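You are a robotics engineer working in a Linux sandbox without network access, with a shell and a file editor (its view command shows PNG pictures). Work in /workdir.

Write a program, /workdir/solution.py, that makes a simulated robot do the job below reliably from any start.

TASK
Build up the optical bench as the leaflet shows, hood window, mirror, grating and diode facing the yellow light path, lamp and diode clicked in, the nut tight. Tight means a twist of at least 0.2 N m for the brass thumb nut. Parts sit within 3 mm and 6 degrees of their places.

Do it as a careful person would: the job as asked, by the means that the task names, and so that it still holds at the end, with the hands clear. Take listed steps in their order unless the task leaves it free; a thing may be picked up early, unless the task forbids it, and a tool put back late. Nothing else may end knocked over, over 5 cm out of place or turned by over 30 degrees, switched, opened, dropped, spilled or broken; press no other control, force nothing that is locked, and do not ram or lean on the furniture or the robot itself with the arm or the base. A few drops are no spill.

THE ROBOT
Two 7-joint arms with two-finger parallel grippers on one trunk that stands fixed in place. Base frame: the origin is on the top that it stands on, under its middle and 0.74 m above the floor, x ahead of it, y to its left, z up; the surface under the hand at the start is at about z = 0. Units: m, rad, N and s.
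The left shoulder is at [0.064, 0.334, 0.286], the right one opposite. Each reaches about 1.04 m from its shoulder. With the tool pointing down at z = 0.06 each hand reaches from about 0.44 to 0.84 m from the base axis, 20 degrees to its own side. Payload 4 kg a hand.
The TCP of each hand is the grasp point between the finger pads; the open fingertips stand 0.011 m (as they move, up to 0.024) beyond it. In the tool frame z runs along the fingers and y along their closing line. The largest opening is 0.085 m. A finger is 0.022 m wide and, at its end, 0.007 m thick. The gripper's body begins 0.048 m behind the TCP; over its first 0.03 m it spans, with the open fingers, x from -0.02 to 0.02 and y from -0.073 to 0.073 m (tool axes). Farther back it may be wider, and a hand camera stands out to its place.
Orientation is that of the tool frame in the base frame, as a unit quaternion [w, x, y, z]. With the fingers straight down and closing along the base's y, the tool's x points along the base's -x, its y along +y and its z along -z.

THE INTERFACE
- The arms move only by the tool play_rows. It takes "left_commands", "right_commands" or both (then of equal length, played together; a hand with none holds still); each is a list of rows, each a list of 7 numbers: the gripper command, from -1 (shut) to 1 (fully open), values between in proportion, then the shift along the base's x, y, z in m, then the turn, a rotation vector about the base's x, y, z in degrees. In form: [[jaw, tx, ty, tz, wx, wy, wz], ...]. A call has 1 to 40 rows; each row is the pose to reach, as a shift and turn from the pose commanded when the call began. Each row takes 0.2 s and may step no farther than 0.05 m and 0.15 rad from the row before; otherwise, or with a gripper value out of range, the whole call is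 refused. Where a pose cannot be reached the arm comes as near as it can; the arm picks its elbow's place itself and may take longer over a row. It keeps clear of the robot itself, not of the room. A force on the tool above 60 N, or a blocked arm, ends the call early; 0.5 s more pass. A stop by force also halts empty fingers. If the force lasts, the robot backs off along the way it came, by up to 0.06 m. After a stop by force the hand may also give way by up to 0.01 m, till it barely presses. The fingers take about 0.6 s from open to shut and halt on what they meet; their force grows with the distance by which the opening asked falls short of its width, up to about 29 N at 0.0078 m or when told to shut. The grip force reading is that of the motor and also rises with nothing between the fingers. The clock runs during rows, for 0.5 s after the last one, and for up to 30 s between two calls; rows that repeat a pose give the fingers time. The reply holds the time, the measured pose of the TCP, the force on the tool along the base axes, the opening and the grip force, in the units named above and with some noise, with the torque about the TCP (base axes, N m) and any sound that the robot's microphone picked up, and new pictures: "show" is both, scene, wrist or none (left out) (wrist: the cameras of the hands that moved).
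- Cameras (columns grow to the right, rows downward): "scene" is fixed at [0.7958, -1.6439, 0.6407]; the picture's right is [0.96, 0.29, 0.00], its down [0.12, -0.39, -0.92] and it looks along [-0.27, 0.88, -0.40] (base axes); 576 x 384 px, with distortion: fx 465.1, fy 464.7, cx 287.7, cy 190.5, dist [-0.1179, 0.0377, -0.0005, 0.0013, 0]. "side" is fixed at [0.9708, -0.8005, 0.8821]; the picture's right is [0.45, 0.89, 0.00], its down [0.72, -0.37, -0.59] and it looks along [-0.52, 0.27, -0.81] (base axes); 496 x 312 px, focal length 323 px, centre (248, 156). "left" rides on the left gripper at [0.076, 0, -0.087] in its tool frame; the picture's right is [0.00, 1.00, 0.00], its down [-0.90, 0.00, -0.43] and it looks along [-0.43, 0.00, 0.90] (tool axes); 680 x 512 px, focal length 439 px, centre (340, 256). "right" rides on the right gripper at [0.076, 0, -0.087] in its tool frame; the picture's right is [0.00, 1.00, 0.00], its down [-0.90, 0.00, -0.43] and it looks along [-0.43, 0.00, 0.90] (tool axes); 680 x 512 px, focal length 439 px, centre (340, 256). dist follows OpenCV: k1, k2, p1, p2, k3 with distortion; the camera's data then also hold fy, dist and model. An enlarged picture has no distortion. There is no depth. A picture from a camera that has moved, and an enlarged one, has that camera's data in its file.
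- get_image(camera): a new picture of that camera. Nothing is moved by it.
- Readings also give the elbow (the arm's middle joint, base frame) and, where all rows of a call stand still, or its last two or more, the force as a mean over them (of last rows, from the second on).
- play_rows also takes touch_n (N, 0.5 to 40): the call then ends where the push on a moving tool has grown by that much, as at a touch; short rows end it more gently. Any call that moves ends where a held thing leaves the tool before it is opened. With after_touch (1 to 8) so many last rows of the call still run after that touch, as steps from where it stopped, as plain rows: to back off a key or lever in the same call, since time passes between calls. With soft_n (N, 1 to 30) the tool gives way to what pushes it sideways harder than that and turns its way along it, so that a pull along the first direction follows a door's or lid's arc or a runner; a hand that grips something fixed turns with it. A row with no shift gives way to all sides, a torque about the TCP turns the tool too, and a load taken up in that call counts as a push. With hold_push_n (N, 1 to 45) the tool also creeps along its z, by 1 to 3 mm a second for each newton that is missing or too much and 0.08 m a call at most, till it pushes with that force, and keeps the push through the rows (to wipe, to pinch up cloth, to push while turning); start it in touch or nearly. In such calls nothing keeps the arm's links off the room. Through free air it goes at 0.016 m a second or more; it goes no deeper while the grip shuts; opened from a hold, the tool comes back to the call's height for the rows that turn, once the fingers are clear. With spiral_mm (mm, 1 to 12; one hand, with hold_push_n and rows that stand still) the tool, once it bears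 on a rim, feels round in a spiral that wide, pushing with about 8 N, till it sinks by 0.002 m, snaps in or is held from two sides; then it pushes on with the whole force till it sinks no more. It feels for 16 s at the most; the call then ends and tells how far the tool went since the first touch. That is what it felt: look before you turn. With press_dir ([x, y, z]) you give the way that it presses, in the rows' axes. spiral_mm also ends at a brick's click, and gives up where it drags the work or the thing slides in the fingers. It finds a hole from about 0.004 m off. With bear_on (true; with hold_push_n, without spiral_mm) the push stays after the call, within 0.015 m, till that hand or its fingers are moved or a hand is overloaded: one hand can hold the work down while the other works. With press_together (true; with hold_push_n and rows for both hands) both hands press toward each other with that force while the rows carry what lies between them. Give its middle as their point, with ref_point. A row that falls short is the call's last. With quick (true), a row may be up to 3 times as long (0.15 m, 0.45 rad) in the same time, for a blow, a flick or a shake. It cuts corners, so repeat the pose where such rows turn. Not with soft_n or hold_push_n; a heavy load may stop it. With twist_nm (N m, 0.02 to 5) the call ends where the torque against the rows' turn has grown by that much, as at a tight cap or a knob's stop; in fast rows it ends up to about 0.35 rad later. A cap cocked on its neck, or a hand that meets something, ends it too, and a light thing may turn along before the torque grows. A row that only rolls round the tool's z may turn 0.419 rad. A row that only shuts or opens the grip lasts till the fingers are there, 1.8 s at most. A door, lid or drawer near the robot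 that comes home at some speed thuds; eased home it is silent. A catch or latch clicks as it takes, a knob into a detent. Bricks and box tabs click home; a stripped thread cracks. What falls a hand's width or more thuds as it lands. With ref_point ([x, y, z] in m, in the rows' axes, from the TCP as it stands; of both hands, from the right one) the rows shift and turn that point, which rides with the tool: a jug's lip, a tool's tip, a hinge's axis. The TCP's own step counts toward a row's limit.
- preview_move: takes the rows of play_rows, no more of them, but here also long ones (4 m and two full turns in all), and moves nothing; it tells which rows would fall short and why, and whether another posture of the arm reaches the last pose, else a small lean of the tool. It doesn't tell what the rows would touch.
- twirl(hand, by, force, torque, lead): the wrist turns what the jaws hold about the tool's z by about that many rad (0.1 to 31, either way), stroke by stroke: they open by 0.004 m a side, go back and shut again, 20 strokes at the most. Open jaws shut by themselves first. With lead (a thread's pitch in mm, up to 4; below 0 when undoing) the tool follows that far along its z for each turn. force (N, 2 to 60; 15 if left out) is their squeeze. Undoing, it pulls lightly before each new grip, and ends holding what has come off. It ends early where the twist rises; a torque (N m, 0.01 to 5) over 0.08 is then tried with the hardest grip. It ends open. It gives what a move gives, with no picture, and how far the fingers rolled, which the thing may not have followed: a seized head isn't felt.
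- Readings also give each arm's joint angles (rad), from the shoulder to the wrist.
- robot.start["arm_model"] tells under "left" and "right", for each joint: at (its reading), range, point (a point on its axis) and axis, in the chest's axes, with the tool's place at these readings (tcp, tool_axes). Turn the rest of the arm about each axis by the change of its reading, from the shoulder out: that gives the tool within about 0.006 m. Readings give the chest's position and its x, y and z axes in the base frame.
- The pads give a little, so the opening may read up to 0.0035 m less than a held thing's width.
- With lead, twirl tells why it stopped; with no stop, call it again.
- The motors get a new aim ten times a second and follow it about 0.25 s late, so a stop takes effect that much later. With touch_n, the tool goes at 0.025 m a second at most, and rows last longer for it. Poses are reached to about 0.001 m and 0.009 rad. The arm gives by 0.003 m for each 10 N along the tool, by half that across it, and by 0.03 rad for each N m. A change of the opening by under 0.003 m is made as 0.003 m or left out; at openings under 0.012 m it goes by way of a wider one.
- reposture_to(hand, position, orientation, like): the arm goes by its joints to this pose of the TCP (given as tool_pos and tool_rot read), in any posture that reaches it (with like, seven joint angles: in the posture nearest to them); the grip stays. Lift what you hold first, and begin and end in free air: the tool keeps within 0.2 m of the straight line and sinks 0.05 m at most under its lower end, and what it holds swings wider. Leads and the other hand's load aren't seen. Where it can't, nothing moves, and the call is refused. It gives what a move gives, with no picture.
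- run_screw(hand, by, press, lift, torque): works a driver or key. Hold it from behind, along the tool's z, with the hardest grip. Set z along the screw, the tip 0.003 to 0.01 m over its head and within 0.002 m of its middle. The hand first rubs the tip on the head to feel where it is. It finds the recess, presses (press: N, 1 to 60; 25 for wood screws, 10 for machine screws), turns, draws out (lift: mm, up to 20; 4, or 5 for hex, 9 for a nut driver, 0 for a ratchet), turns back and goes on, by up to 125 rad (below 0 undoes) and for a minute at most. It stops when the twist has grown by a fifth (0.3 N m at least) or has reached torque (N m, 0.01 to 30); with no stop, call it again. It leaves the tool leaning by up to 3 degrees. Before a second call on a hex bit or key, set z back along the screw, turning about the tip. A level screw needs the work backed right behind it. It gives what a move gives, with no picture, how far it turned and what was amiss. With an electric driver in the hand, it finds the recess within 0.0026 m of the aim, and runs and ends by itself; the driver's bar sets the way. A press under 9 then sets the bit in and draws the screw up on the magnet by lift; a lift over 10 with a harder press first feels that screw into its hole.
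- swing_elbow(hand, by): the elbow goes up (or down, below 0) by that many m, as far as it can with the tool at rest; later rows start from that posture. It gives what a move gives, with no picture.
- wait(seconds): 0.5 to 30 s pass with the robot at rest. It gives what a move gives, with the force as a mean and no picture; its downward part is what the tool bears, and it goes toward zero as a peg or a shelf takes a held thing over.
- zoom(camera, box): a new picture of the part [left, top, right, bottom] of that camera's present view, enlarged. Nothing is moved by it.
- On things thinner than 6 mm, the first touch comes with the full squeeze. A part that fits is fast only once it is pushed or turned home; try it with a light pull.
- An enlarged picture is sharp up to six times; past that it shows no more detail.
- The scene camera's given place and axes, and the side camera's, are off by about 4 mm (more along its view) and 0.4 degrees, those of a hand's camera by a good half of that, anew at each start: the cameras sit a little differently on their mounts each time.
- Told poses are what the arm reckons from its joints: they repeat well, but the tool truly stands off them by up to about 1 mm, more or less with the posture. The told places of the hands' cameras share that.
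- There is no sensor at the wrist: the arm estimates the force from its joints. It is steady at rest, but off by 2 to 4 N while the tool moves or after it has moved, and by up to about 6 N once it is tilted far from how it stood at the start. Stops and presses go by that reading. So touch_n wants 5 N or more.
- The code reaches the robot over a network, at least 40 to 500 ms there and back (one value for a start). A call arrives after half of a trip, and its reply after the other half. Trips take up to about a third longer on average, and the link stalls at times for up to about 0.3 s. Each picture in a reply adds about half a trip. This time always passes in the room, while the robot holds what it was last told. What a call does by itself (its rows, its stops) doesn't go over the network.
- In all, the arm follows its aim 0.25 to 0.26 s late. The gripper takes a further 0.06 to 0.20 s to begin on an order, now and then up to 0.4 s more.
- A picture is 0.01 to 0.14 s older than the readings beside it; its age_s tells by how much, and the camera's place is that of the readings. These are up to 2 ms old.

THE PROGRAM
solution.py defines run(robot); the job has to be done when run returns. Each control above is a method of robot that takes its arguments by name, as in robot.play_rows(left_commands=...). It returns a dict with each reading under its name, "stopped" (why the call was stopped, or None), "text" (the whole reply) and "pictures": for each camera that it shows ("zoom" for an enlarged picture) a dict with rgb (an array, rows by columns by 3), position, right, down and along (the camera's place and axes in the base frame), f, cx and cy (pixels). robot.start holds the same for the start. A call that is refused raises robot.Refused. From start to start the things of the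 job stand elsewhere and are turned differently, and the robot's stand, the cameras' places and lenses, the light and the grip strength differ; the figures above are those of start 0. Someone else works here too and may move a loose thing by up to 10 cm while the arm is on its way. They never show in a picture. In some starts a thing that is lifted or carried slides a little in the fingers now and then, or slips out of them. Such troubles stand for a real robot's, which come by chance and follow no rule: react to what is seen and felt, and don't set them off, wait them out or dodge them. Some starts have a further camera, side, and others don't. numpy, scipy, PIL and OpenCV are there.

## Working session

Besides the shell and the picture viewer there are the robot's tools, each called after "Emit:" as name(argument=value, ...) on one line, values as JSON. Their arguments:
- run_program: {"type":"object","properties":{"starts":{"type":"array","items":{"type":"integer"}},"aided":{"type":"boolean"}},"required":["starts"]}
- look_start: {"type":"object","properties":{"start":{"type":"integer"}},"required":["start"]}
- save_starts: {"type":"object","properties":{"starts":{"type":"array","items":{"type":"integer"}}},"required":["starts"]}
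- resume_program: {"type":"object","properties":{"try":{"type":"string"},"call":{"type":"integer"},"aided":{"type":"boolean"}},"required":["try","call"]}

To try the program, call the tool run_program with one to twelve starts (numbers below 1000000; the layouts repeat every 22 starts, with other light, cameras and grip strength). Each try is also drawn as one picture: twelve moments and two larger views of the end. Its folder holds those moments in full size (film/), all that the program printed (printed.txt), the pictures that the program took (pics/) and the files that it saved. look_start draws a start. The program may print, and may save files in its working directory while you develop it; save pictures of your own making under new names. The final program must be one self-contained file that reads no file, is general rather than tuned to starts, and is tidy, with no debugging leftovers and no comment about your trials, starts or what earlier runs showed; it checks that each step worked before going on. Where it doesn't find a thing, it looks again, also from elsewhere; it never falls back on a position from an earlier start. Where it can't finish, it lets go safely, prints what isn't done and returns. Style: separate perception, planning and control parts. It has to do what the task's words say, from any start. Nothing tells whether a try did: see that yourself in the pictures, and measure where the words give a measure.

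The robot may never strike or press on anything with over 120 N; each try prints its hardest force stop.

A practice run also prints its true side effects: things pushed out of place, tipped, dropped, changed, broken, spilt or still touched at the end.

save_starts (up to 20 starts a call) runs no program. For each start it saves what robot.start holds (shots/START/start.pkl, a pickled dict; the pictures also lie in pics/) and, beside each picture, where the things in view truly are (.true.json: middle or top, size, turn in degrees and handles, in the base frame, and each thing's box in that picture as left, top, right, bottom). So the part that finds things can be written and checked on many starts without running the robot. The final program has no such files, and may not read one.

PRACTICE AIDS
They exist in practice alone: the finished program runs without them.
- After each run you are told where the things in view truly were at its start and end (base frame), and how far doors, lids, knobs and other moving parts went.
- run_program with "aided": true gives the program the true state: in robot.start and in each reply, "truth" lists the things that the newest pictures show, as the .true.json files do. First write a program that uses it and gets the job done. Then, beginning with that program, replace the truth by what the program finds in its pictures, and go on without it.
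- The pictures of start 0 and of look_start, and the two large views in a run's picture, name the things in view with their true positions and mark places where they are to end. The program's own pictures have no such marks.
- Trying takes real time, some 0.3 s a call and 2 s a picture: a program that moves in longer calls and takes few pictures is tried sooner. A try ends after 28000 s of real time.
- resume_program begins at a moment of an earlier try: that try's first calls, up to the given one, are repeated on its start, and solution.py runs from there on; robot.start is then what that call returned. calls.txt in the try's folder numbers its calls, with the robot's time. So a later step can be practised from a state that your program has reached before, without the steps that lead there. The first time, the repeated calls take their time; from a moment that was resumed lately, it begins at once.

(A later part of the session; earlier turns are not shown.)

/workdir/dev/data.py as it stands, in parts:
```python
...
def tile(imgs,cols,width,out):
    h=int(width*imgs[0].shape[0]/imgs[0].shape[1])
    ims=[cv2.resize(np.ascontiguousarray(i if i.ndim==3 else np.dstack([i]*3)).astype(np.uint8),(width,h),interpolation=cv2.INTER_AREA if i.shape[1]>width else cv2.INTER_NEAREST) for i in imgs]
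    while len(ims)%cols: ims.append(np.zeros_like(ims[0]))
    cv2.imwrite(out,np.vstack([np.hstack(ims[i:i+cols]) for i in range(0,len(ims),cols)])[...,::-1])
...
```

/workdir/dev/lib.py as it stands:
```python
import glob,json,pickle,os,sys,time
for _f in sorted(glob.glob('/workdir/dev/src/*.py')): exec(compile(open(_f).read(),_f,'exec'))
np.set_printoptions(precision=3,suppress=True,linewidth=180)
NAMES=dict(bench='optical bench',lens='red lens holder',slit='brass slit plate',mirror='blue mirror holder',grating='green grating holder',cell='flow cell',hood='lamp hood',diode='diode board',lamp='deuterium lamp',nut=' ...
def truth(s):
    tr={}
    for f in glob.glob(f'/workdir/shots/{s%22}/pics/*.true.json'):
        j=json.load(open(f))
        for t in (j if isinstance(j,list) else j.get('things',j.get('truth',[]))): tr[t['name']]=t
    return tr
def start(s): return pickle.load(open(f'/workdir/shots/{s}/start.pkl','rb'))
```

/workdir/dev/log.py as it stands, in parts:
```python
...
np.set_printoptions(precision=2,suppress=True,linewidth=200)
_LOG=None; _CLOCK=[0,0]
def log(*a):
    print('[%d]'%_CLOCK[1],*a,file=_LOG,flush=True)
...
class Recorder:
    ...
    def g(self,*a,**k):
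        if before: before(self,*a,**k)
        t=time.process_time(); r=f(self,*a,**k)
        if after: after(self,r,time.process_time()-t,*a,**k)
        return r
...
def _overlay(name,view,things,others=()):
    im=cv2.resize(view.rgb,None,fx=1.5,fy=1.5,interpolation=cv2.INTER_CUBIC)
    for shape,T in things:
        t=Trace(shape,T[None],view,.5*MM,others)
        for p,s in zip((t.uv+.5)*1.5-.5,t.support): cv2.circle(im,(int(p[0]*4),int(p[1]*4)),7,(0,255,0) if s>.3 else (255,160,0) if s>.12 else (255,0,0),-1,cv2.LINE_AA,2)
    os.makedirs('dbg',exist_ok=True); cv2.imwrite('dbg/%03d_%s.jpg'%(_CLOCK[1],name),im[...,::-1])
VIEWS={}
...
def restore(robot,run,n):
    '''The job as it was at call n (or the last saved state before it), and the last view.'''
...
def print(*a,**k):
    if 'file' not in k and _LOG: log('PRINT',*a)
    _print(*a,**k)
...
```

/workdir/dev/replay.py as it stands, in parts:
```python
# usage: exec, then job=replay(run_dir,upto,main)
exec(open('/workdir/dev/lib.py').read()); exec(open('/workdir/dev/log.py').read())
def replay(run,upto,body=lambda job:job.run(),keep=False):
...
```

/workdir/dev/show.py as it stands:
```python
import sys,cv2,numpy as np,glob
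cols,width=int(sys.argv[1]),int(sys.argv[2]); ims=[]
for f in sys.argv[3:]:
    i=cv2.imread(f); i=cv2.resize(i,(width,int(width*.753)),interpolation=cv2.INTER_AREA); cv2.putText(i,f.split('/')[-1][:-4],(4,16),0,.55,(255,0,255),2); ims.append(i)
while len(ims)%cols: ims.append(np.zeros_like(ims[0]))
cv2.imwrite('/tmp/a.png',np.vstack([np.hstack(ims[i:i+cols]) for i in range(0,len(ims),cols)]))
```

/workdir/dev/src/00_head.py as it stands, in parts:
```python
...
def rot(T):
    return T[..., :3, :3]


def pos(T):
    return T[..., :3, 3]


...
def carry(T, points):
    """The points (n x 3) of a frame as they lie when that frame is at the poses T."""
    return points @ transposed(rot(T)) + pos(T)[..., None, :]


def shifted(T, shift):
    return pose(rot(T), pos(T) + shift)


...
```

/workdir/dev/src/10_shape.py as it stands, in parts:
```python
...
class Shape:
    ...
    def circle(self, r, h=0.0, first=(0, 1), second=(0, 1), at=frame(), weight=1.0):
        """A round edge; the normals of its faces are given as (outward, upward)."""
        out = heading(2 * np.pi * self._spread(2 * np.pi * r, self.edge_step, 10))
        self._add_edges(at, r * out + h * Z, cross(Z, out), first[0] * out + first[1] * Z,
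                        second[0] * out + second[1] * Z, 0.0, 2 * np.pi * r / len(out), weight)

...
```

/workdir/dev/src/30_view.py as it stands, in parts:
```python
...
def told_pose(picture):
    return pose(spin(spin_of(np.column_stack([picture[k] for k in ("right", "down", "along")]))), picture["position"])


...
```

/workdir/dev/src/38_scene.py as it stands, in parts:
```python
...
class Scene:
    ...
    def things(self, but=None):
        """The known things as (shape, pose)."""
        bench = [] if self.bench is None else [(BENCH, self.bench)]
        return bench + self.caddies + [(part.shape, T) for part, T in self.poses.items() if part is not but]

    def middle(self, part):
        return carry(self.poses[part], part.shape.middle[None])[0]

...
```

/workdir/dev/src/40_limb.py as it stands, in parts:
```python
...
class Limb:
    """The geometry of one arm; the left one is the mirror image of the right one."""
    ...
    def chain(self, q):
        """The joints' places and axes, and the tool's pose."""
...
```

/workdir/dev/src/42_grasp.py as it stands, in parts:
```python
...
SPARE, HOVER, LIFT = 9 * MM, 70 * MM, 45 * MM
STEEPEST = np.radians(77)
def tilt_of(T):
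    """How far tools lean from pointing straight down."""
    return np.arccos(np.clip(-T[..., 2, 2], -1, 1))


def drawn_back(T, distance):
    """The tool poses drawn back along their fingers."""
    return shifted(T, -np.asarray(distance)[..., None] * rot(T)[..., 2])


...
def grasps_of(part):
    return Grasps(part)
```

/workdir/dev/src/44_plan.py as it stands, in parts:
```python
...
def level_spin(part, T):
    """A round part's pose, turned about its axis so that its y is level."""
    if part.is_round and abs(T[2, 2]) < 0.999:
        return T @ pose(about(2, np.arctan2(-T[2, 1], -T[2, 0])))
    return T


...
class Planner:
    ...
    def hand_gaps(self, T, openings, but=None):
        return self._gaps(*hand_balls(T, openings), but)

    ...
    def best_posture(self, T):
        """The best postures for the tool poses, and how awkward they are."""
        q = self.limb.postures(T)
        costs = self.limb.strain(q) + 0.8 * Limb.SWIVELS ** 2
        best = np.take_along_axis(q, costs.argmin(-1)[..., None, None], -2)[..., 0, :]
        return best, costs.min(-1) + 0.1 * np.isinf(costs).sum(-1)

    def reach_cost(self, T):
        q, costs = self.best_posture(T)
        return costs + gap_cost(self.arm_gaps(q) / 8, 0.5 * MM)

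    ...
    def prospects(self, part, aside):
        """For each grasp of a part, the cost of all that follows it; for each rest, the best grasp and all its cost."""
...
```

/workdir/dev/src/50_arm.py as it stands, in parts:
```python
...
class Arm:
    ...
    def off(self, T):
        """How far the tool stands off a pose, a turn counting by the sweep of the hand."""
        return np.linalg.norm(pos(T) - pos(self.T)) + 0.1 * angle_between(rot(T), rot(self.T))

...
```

Emit:
run_program(starts=[0,8])

```text
start 0: the program ran to its end; ended at 11 s after 1 calls; force stops 0; side effects: none; picture: runs/015_start0/film.png
truly, at the start (base frame, m): optical bench middle [0.436, -0.565, 0.031], turned -131.0 degrees; red lens holder middle [0.202, -0.372, 0.02], turned 30.0 degrees; brass slit plate middle [0.358, -0.349, 0.028], turned 37.0 degrees; blue mirror holder middle [0.639, -0.631, 0.028], turned -122.0 degrees; green grating holder middle [0.655, -0.697, 0.028], turned -136.0 degrees; flow cell middle [0.741, -0.692, 0.025], turned 47.0 degrees; lamp hood middle [0.289, -0.245, 0.041], turned 131.0 degrees; diode board middle [0.601, -0.595, 0.01], turned 131.0 degrees; deuterium lamp middle [0.369, -0.425, 0.012], turned -26.0 degrees; brass thumb nut middle [0.599, -0.729, 0.009], turned 22.0 degrees; scrap tray middle [0.395, -0.143, 0.011], turned -45.0 degrees; pump leaflet middle [0.422, 0.21, 0.133], turned -45.0 degrees; lamp caddy middle [0.306, -0.332, 0.009], turned -53.0 degrees; steel head block middle [0.16, 0.134, 0.023], turned -45.0 degrees; wash housing middle [0.197, 0.171, 0.015], turned -45.0 degrees; clamp bar middle [0.126, 0.1, 0.013], turned -45.0 degrees
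truly, at the end (base frame, m): optical bench middle [0.436, -0.565, 0.031], turned -131.0 degrees; red lens holder middle [0.202, -0.372, 0.02], turned 30.0 degrees; brass slit plate middle [0.358, -0.349, 0.028], turned 37.0 degrees; blue mirror holder middle [0.639, -0.631, 0.028], turned -122.0 degrees; green grating holder middle [0.655, -0.697, 0.028], turned -136.0 degrees; flow cell middle [0.741, -0.692, 0.025], turned 47.0 degrees; lamp hood middle [0.289, -0.245, 0.041], turned 131.0 degrees; diode board middle [0.601, -0.595, 0.01], turned 131.0 degrees; deuterium lamp middle [0.369, -0.425, 0.012], turned -26.0 degrees; brass thumb nut middle [0.599, -0.729, 0.009], turned 22.0 degrees; scrap tray middle [0.395, -0.143, 0.011], turned -45.0 degrees; pump leaflet middle [0.422, 0.21, 0.133], turned -45.0 degrees; steel head block middle [0.16, 0.134, 0.023], turned -45.0 degrees; wash housing middle [0.197, 0.171, 0.015], turned -45.0 degrees; clamp bar middle [0.126, 0.1, 0.013], turned -45.0 degrees; lamp caddy middle [0.306, -0.332, 0.009], turned -53.0 degrees
[ 0.    0.08  0.48  1.74 -0.04  1.33 -2.66]
max 3.66 t 11.4 dq [-0.02 -0.01 -0.06 -0.01  0.05 -0.01 -0.02] off 1.0 [  177.  -1025.    355.8]
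sim 11s real 12s cpu 1s 96MB

start 8: the program ran to its end; ended at 42 s after 14 calls; force stops 0; side effects: ob plate on the floor; picture: runs/015_start8/film.png
truly, at the start (base frame, m): optical bench middle [0.484, -0.515, 0.031], turned -51.0 degrees; red lens holder middle [0.182, -0.342, 0.02], turned -80.0 degrees; brass slit plate middle [0.372, -0.317, 0.028], turned 38.0 degrees; blue mirror holder middle [0.705, -0.761, 0.01], turned 132.0 degrees; green grating holder middle [0.583, -0.665, 0.028], turned -138.0 degrees; flow cell middle [0.674, -0.664, 0.025], turned -48.0 degrees; lamp hood middle [0.3, -0.232, 0.041], turned -13.0 degrees; diode board middle [0.641, -0.582, 0.012], turned 38.0 degrees; deuterium lamp middle [0.265, -0.441, 0.013], turned 44.0 degrees; brass thumb nut middle [0.686, -0.792, 0.008], turned 60.0 degrees; scrap tray middle [0.395, -0.143, 0.011], turned -45.0 degrees; optics leaflet middle [0.642, -0.348, 0.133], turned -45.0 degrees; pump leaflet middle [0.422, 0.21, 0.133], turned -45.0 degrees; lamp caddy middle [0.319, -0.301, 0.009], turned -52.0 degrees; mirror caddy middle [0.643, -0.681, 0.009], turned -48.0 degrees; steel head block middle [0.16, 0.134, 0.023], turned -45.0 degrees
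truly, at the end (base frame, m): optical bench middle [0.502, -0.825, -0.728], turned 81.0 degrees; red lens holder middle [0.182, -0.342, 0.02], turned -80.0 degrees; brass slit plate middle [0.372, -0.317, 0.028], turned 38.0 degrees; blue mirror holder middle [0.705, -0.761, 0.01], turned 132.0 degrees; green grating holder middle [0.583, -0.665, 0.028], turned -138.0 degrees; flow cell middle [0.674, -0.664, 0.025], turned -48.0 degrees; lamp hood middle [0.3, -0.232, 0.041], turned -13.0 degrees; diode board middle [0.641, -0.582, 0.012], turned 38.0 degrees; deuterium lamp middle [0.265, -0.441, 0.013], turned 44.0 degrees; brass thumb nut middle [0.686, -0.792, 0.008], turned 60.0 degrees; scrap tray middle [0.395, -0.143, 0.011], turned -45.0 degrees; pump leaflet middle [0.422, 0.21, 0.133], turned -45.0 degrees; optics leaflet middle [0.646, -0.331, 0.133], turned -46.0 degrees; lamp caddy middle [0.319, -0.301, 0.009], turned -52.0 degrees; steel head block middle [0.16, 0.134, 0.023], turned -45.0 degrees; wash housing middle [0.197, 0.171, 0.015], turned -45.0 degrees
max 1.48 t 5.1 dq [ 0.02  0.    0.03  0.   -0.01  0.    0.01] off 0.7 [ 405.4 -624.2  341.3]
max 0.03 t 0.9 dq [ 0.    0.    0.01  0.   -0.    0.    0.  ] off 0.6 [ 419.8 -606.   341.4]
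max 0.20 t 1.4 dq [ 0.01  0.    0.02  0.   -0.01  0.    0.01] off 0.8 [ 357.2 -671.7  340.9]
max 0.49 t 2.2 dq [-0.01  0.   -0.01 -0.    0.    0.   -0.  ] off 0.6 [ 357.7 -671.9  341.4]
max 1.00 t 3.6 dq [-0.  0.  0.  0. -0. -0.  0.] off 0.8 [ 357.7 -672.   341. ]
max 2.00 t 6.6 dq [-0.01 -0.   -0.01  0.    0.   -0.   -0.  ] off 0.6 [ 357.8 -671.9  341.2]
max 0.49 t 2.1 dq [-0.01  0.   -0.02 -0.    0.01  0.01 -0.  ] off 0.9 [ 157.2 -772.6  341.8]
max 1.01 t 3.3 dq [ 0.    0.    0.   -0.    0.01  0.   -0.01] off 1.3 [ 485.  -487.   341.2]
max 1.49 t 5.2 dq [-0.01 -0.   -0.02 -0.    0.02 -0.   -0.01] off 0.7 [ 340.1 -852.7  113.6]
max 0.98 t 3.3 dq [ 0.   -0.    0.01  0.   -0.01 -0.01  0.  ] off 0.5 [ 569.  -358.2  107.3]
max 1.39 t 4.4 dq [-0.02 -0.02 -0.05 -0.    0.03 -0.03 -0.02] off 0.8 [ 215.  -674.3   26.7]
max 0.97 t 3.5 dq [ 0.01  0.    0.02 -0.   -0.01  0.01  0.01] off 0.9 [ 423.6 -577.2  462.8]
the robot refused reposture_to: it found no way there; nothing moved
max 3.61 t 0.0 dq [ 0.01  0.    0.02 -0.   -3.01  3.61 -2.99] off 59.5 [ 423.6 -577.2  462.8]
max 0.02 t 0.9 dq [ 0.01  0.    0.02 -0.01 -0.01  0.01  0.01] off 1.2 [ 423.6 -577.5  462.3]
sim 42s real 47s cpu 1s 97MB
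```

```bash
cd /workdir; ls runs/015_start0/film; cat > /tmp/p1.py <<'EOF'
exec(open('/workdir/dev/data.py').read())
st=start(0); p=st['pictures']['scene']; L=Limb('right')
q0=np.array(st['right_joint angles']); q1=np.array([-1.3,0.7,0.6,0.9,-0.8,1.3,1.0])+[-0.02,-0.01,-0.06,-0.01,0.05,-0.01,-0.02]
fs=sorted(glob.glob('/workdir/runs/015_start0/film/*'))
T=told_pose(p); K=np.array([[p['f'],0,p['cx']],[0,p['f'],p['cy']],[0,0,1]])
def proj(P,k): 
    l=(P-pos(T))@rot(T); return cv2.projectPoints(l,np.zeros(3),np.zeros(3),K,np.array(p['dist']))[0][:,0]*k
Q=q0+np.linspace(0,1,21)[:,None]*(q1-q0); pl,_,tool=L.chain(Q)
ims=[]
for f in fs[1:12:2]:
    im=cv2.imread(f)[...,::-1].copy(); k=im.shape[1]/576; im=cv2.resize(im,None,fx=2/k,fy=2/k)
    for P,c in ((pos(tool),(255,0,0)),(pl[:,5],(0,0,255)),(pl[:,3],(0,200,0))):
        for u in proj(P,2): cv2.circle(im,tuple(u.astype(int)),2,c,-1)
    ims.append(im[:450,50:750])
tile(ims,3,560,'/tmp/a.png')
EOF
python3 /tmp/p1.py
```

```text
00_0s.png
01_0s.png
02_0s.png
03_11s.png
04_11s.png
05_11s.png
06_11s.png
07_11s.png
08_11s.png
09_11s.png
10_11s.png
11_11s.png
```

View /tmp/a.png

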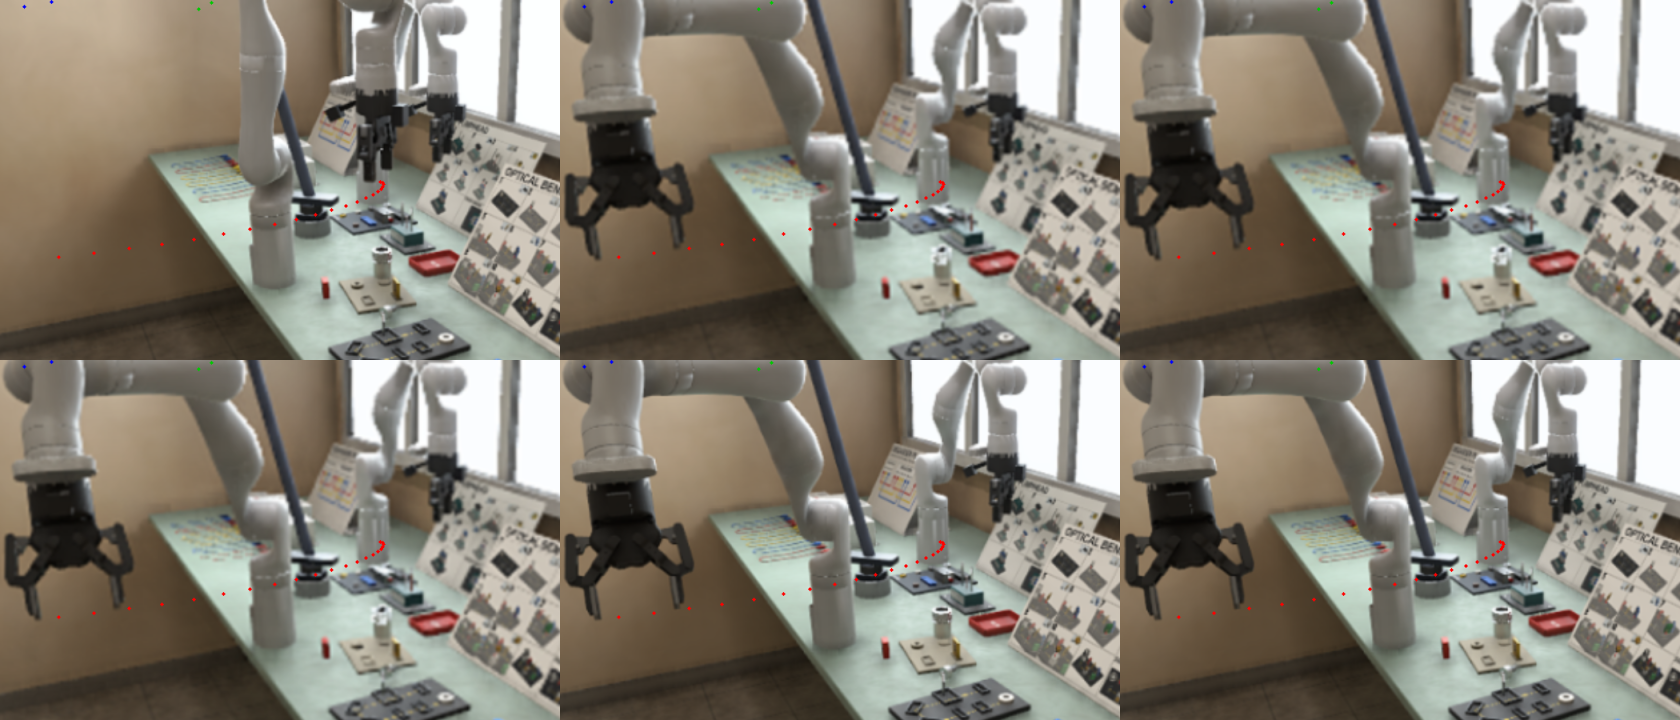

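```bash
cd /workdir; cat > dev/off.py <<'EOF'
exec(open('/workdir/dev/data.py').read())
exec(open('/workdir/dev/log.py').read().replace("_LOG=None","_LOG=sys.stdout").replace("os.makedirs('dbg',exist_ok=True); cv2.imwrite('dbg/","os.makedirs('/tmp/dbg',exist_ok=True); cv2.imwrite('/tmp/dbg/"))
_dump=lambda *a,**k:None
def relief_map(sc,marks=(),k=5,out='/tmp/a.png'):
    rel=sc.relief; h=rel.heights
    im=cv2.applyColorMap(np.uint8(np.clip(np.sqrt(h/0.29),0,1)*255),cv2.COLORMAP_TURBO); im[h==0]=(235,235,235); im[(h==0)&(rel.table>0)]=(200,230,200); im[rel.walls==0]=(0,0,60)
    im=cv2.resize(im,None,fx=k,fy=k,interpolation=cv2.INTER_NEAREST)
    px=lambda P:(((P[...,:2]-rel.origin[:2])/rel.CELL+.5)*k)[...,::-1].round().astype(np.int32)
    for shape,T in sc.things(): cv2.polylines(im,[cv2.convexHull(px(carry(T,shape.corners)))],True,(0,0,0),1)
    for p in marks: cv2.circle(im,tuple(px(np.asarray(p))),4,(255,0,255),-1)
    return im[::-1,::-1]
EOF
cat > /tmp/d1.py <<'EOF'
exec(open('/workdir/dev/off.py').read())
ims=[]
for run,n,part in (('012_start13',70,HOOD),('012_start3',54,NUT)):
    job,view=restore(None,run,n); sc=job.scene; pl=job.planner
    print(sc.poses[part]); ims.append(relief_map(sc,[job.arm.limb.shoulder,sc.middle(part)],4)[...,::-1])
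    onward,totals=pl.prospects(part,False); g=grasps_of(part); print(np.isfinite(onward).mean(),totals.min(1))
    lying=level_spin(part,sc.poses[part]); T=lying@g.T; ok=np.isfinite(onward)&(tilt_of(T)<STEEPEST)&(np.abs(T[:,2,1])<.6); T=T[ok]; w=g.width[ok]
    print(len(T),'gap ok',(pl.hand_gaps(T,w+SPARE,part)>0).sum(),'hover gap',(pl.hand_gaps(drawn_back(T,HOVER),w+SPARE,part)>0).sum(),'reach',np.isfinite(pl.best_posture(T)[1]).sum(),np.isfinite(pl.reach_cost(T)).sum(),np.isfinite(pl.reach_cost(drawn_back(T,HOVER))).sum(),np.isfinite(pl.reach_cost(shifted(T,LIFT*Z))).sum())
    r=np.isfinite(pl.reach_cost(T)); print(np.sort(pl.hand_gaps(T[r],w[r]+SPARE,part))[::-1][:10]*1e3)
tile(ims,2,700,'/tmp/a.png')
EOF
OMP_NUM_THREADS=1 python3 /tmp/d1.py
```

```text
[70] PRINT [[ 0.73  0.05  0.68  0.75]
 [-0.68  0.07  0.73  0.78]
 [-0.01 -1.    0.09  0.02]
 [ 0.    0.    0.    1.  ]]
[[ 0.73  0.05  0.68  0.75]
 [-0.68  0.07  0.73  0.78]
 [-0.01 -1.    0.09  0.02]
 [ 0.    0.    0.    1.  ]]
[70] PRINT 0.6568796776050662 [3.68 5.08 5.77]
0.6568796776050662 [3.68 5.08 5.77]
[70] PRINT 718 gap ok 9 hover gap 159 reach 44 44 53 44
718 gap ok 9 hover gap 159 reach 44 44 53 44
[70] PRINT [-1.91 -1.91 -2.94 -2.94 -3.76 -3.76 -6.44 -6.44 -6.93 -6.93]
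[-1.91 -1.91 -2.94 -2.94 -3.76 -3.76 -6.44 -6.44 -6.93 -6.93]
[54] PRINT [[-0.7  -0.71  0.02  0.78]
 [-0.71  0.7   0.01 -0.74]
 [-0.02 -0.01 -1.    0.01]
 [ 0.    0.    0.    1.  ]]
[[-0.7  -0.71  0.02  0.78]
 [-0.71  0.7   0.01 -0.74]
 [-0.02 -0.01 -1.    0.01]
 [ 0.    0.    0.    1.  ]]
[54] PRINT 0.24271844660194175 [4.1  7.57]
0.24271844660194175 [4.1  7.57]
[54] PRINT 148 gap ok 0 hover gap 0 reach 0 0 0 0
148 gap ok 0 hover gap 0 reach 0 0 0 0
[54] PRINT []
[]
```

View /tmp/a.png

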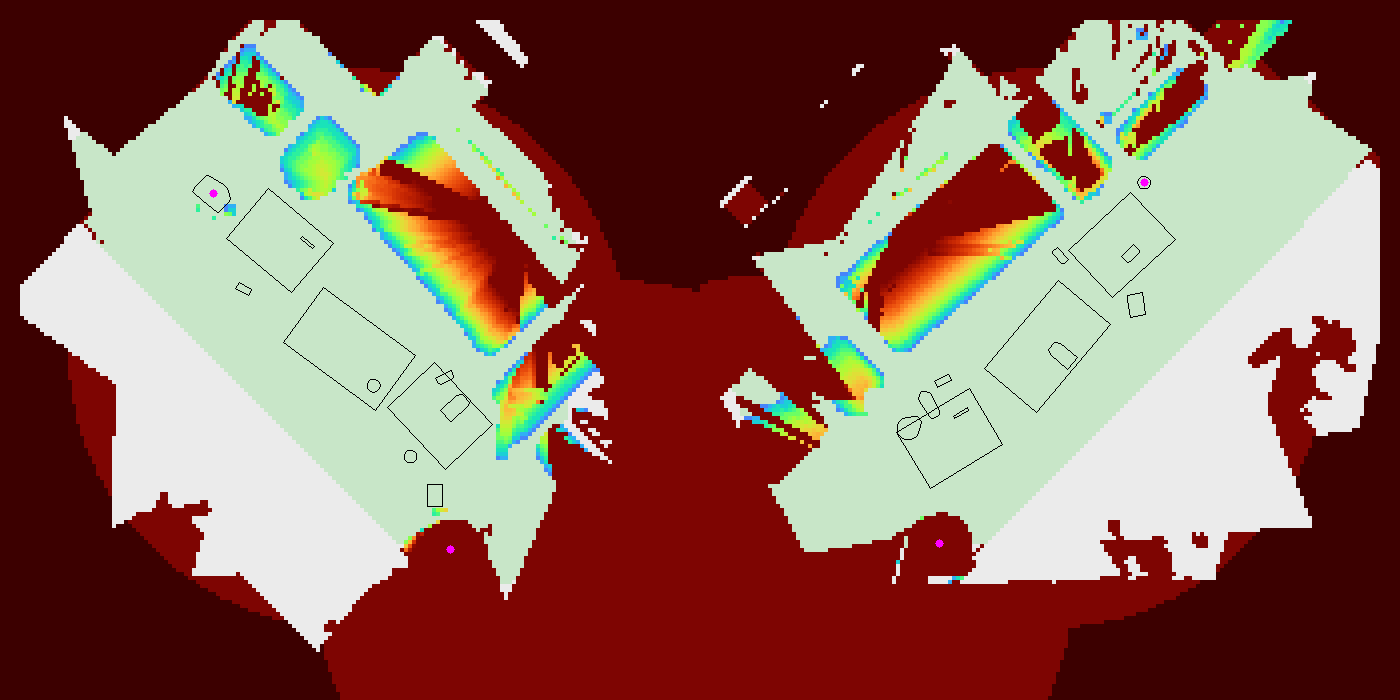

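```bash
cd /workdir; ls runs/00[1-6]*/pics/*zoom.png | head -40; ls *.png /tmp/leaf* 2>/dev/null | head
```

```text
runs/003_start16/pics/001_zoom.png
runs/003_start16/pics/002_zoom.png
runs/003_start16/pics/003_zoom.png
runs/003_start16/pics/004_zoom.png
runs/003_start16/pics/005_zoom.png
runs/003_start16/pics/006_zoom.png
runs/004_start3/pics/003_zoom.png
runs/004_start3/pics/004_zoom.png
runs/004_start3/pics/005_zoom.png
runs/004_start3/pics/006_zoom.png
runs/004_start3/pics/007_zoom.png
runs/004_start3/pics/008_zoom.png
runs/004_start3/pics/012_zoom.png
runs/004_start3/pics/013_zoom.png
runs/004_start3/pics/016_zoom.png
runs/004_start3/pics/017_zoom.png
runs/004_start3/pics/021_zoom.png
runs/004_start3/pics/022_zoom.png
runs/004_start3/pics/025_zoom.png
runs/004_start3/pics/026_zoom.png
runs/005_start1/pics/004_zoom.png
runs/005_start1/pics/007_zoom.png
runs/005_start1/pics/009_zoom.png
runs/005_start1/pics/012_zoom.png
runs/005_start1/pics/017_zoom.png
runs/005_start1/pics/019_zoom.png
runs/005_start1/pics/022_zoom.png
runs/005_start1/pics/024_zoom.png
runs/005_start1/pics/030_zoom.png
runs/005_start1/pics/032_zoom.png
runs/005_start1/pics/035_zoom.png
runs/005_start1/pics/037_zoom.png
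runs/005_start1/pics/042_zoom.png
runs/005_start1/pics/044_zoom.png
runs/005_start1/pics/047_zoom.png
runs/005_start1/pics/049_zoom.png
runs/005_start1/pics/054_zoom.png
runs/005_start1/pics/056_zoom.png
runs/005_start1/pics/059_zoom.png
runs/005_start1/pics/061_zoom.png
```

```bash
cd /workdir; python3 dev/show.py 3 660 runs/004_start3/pics/00[3-8]_zoom.png
```

```text
(no output)
```

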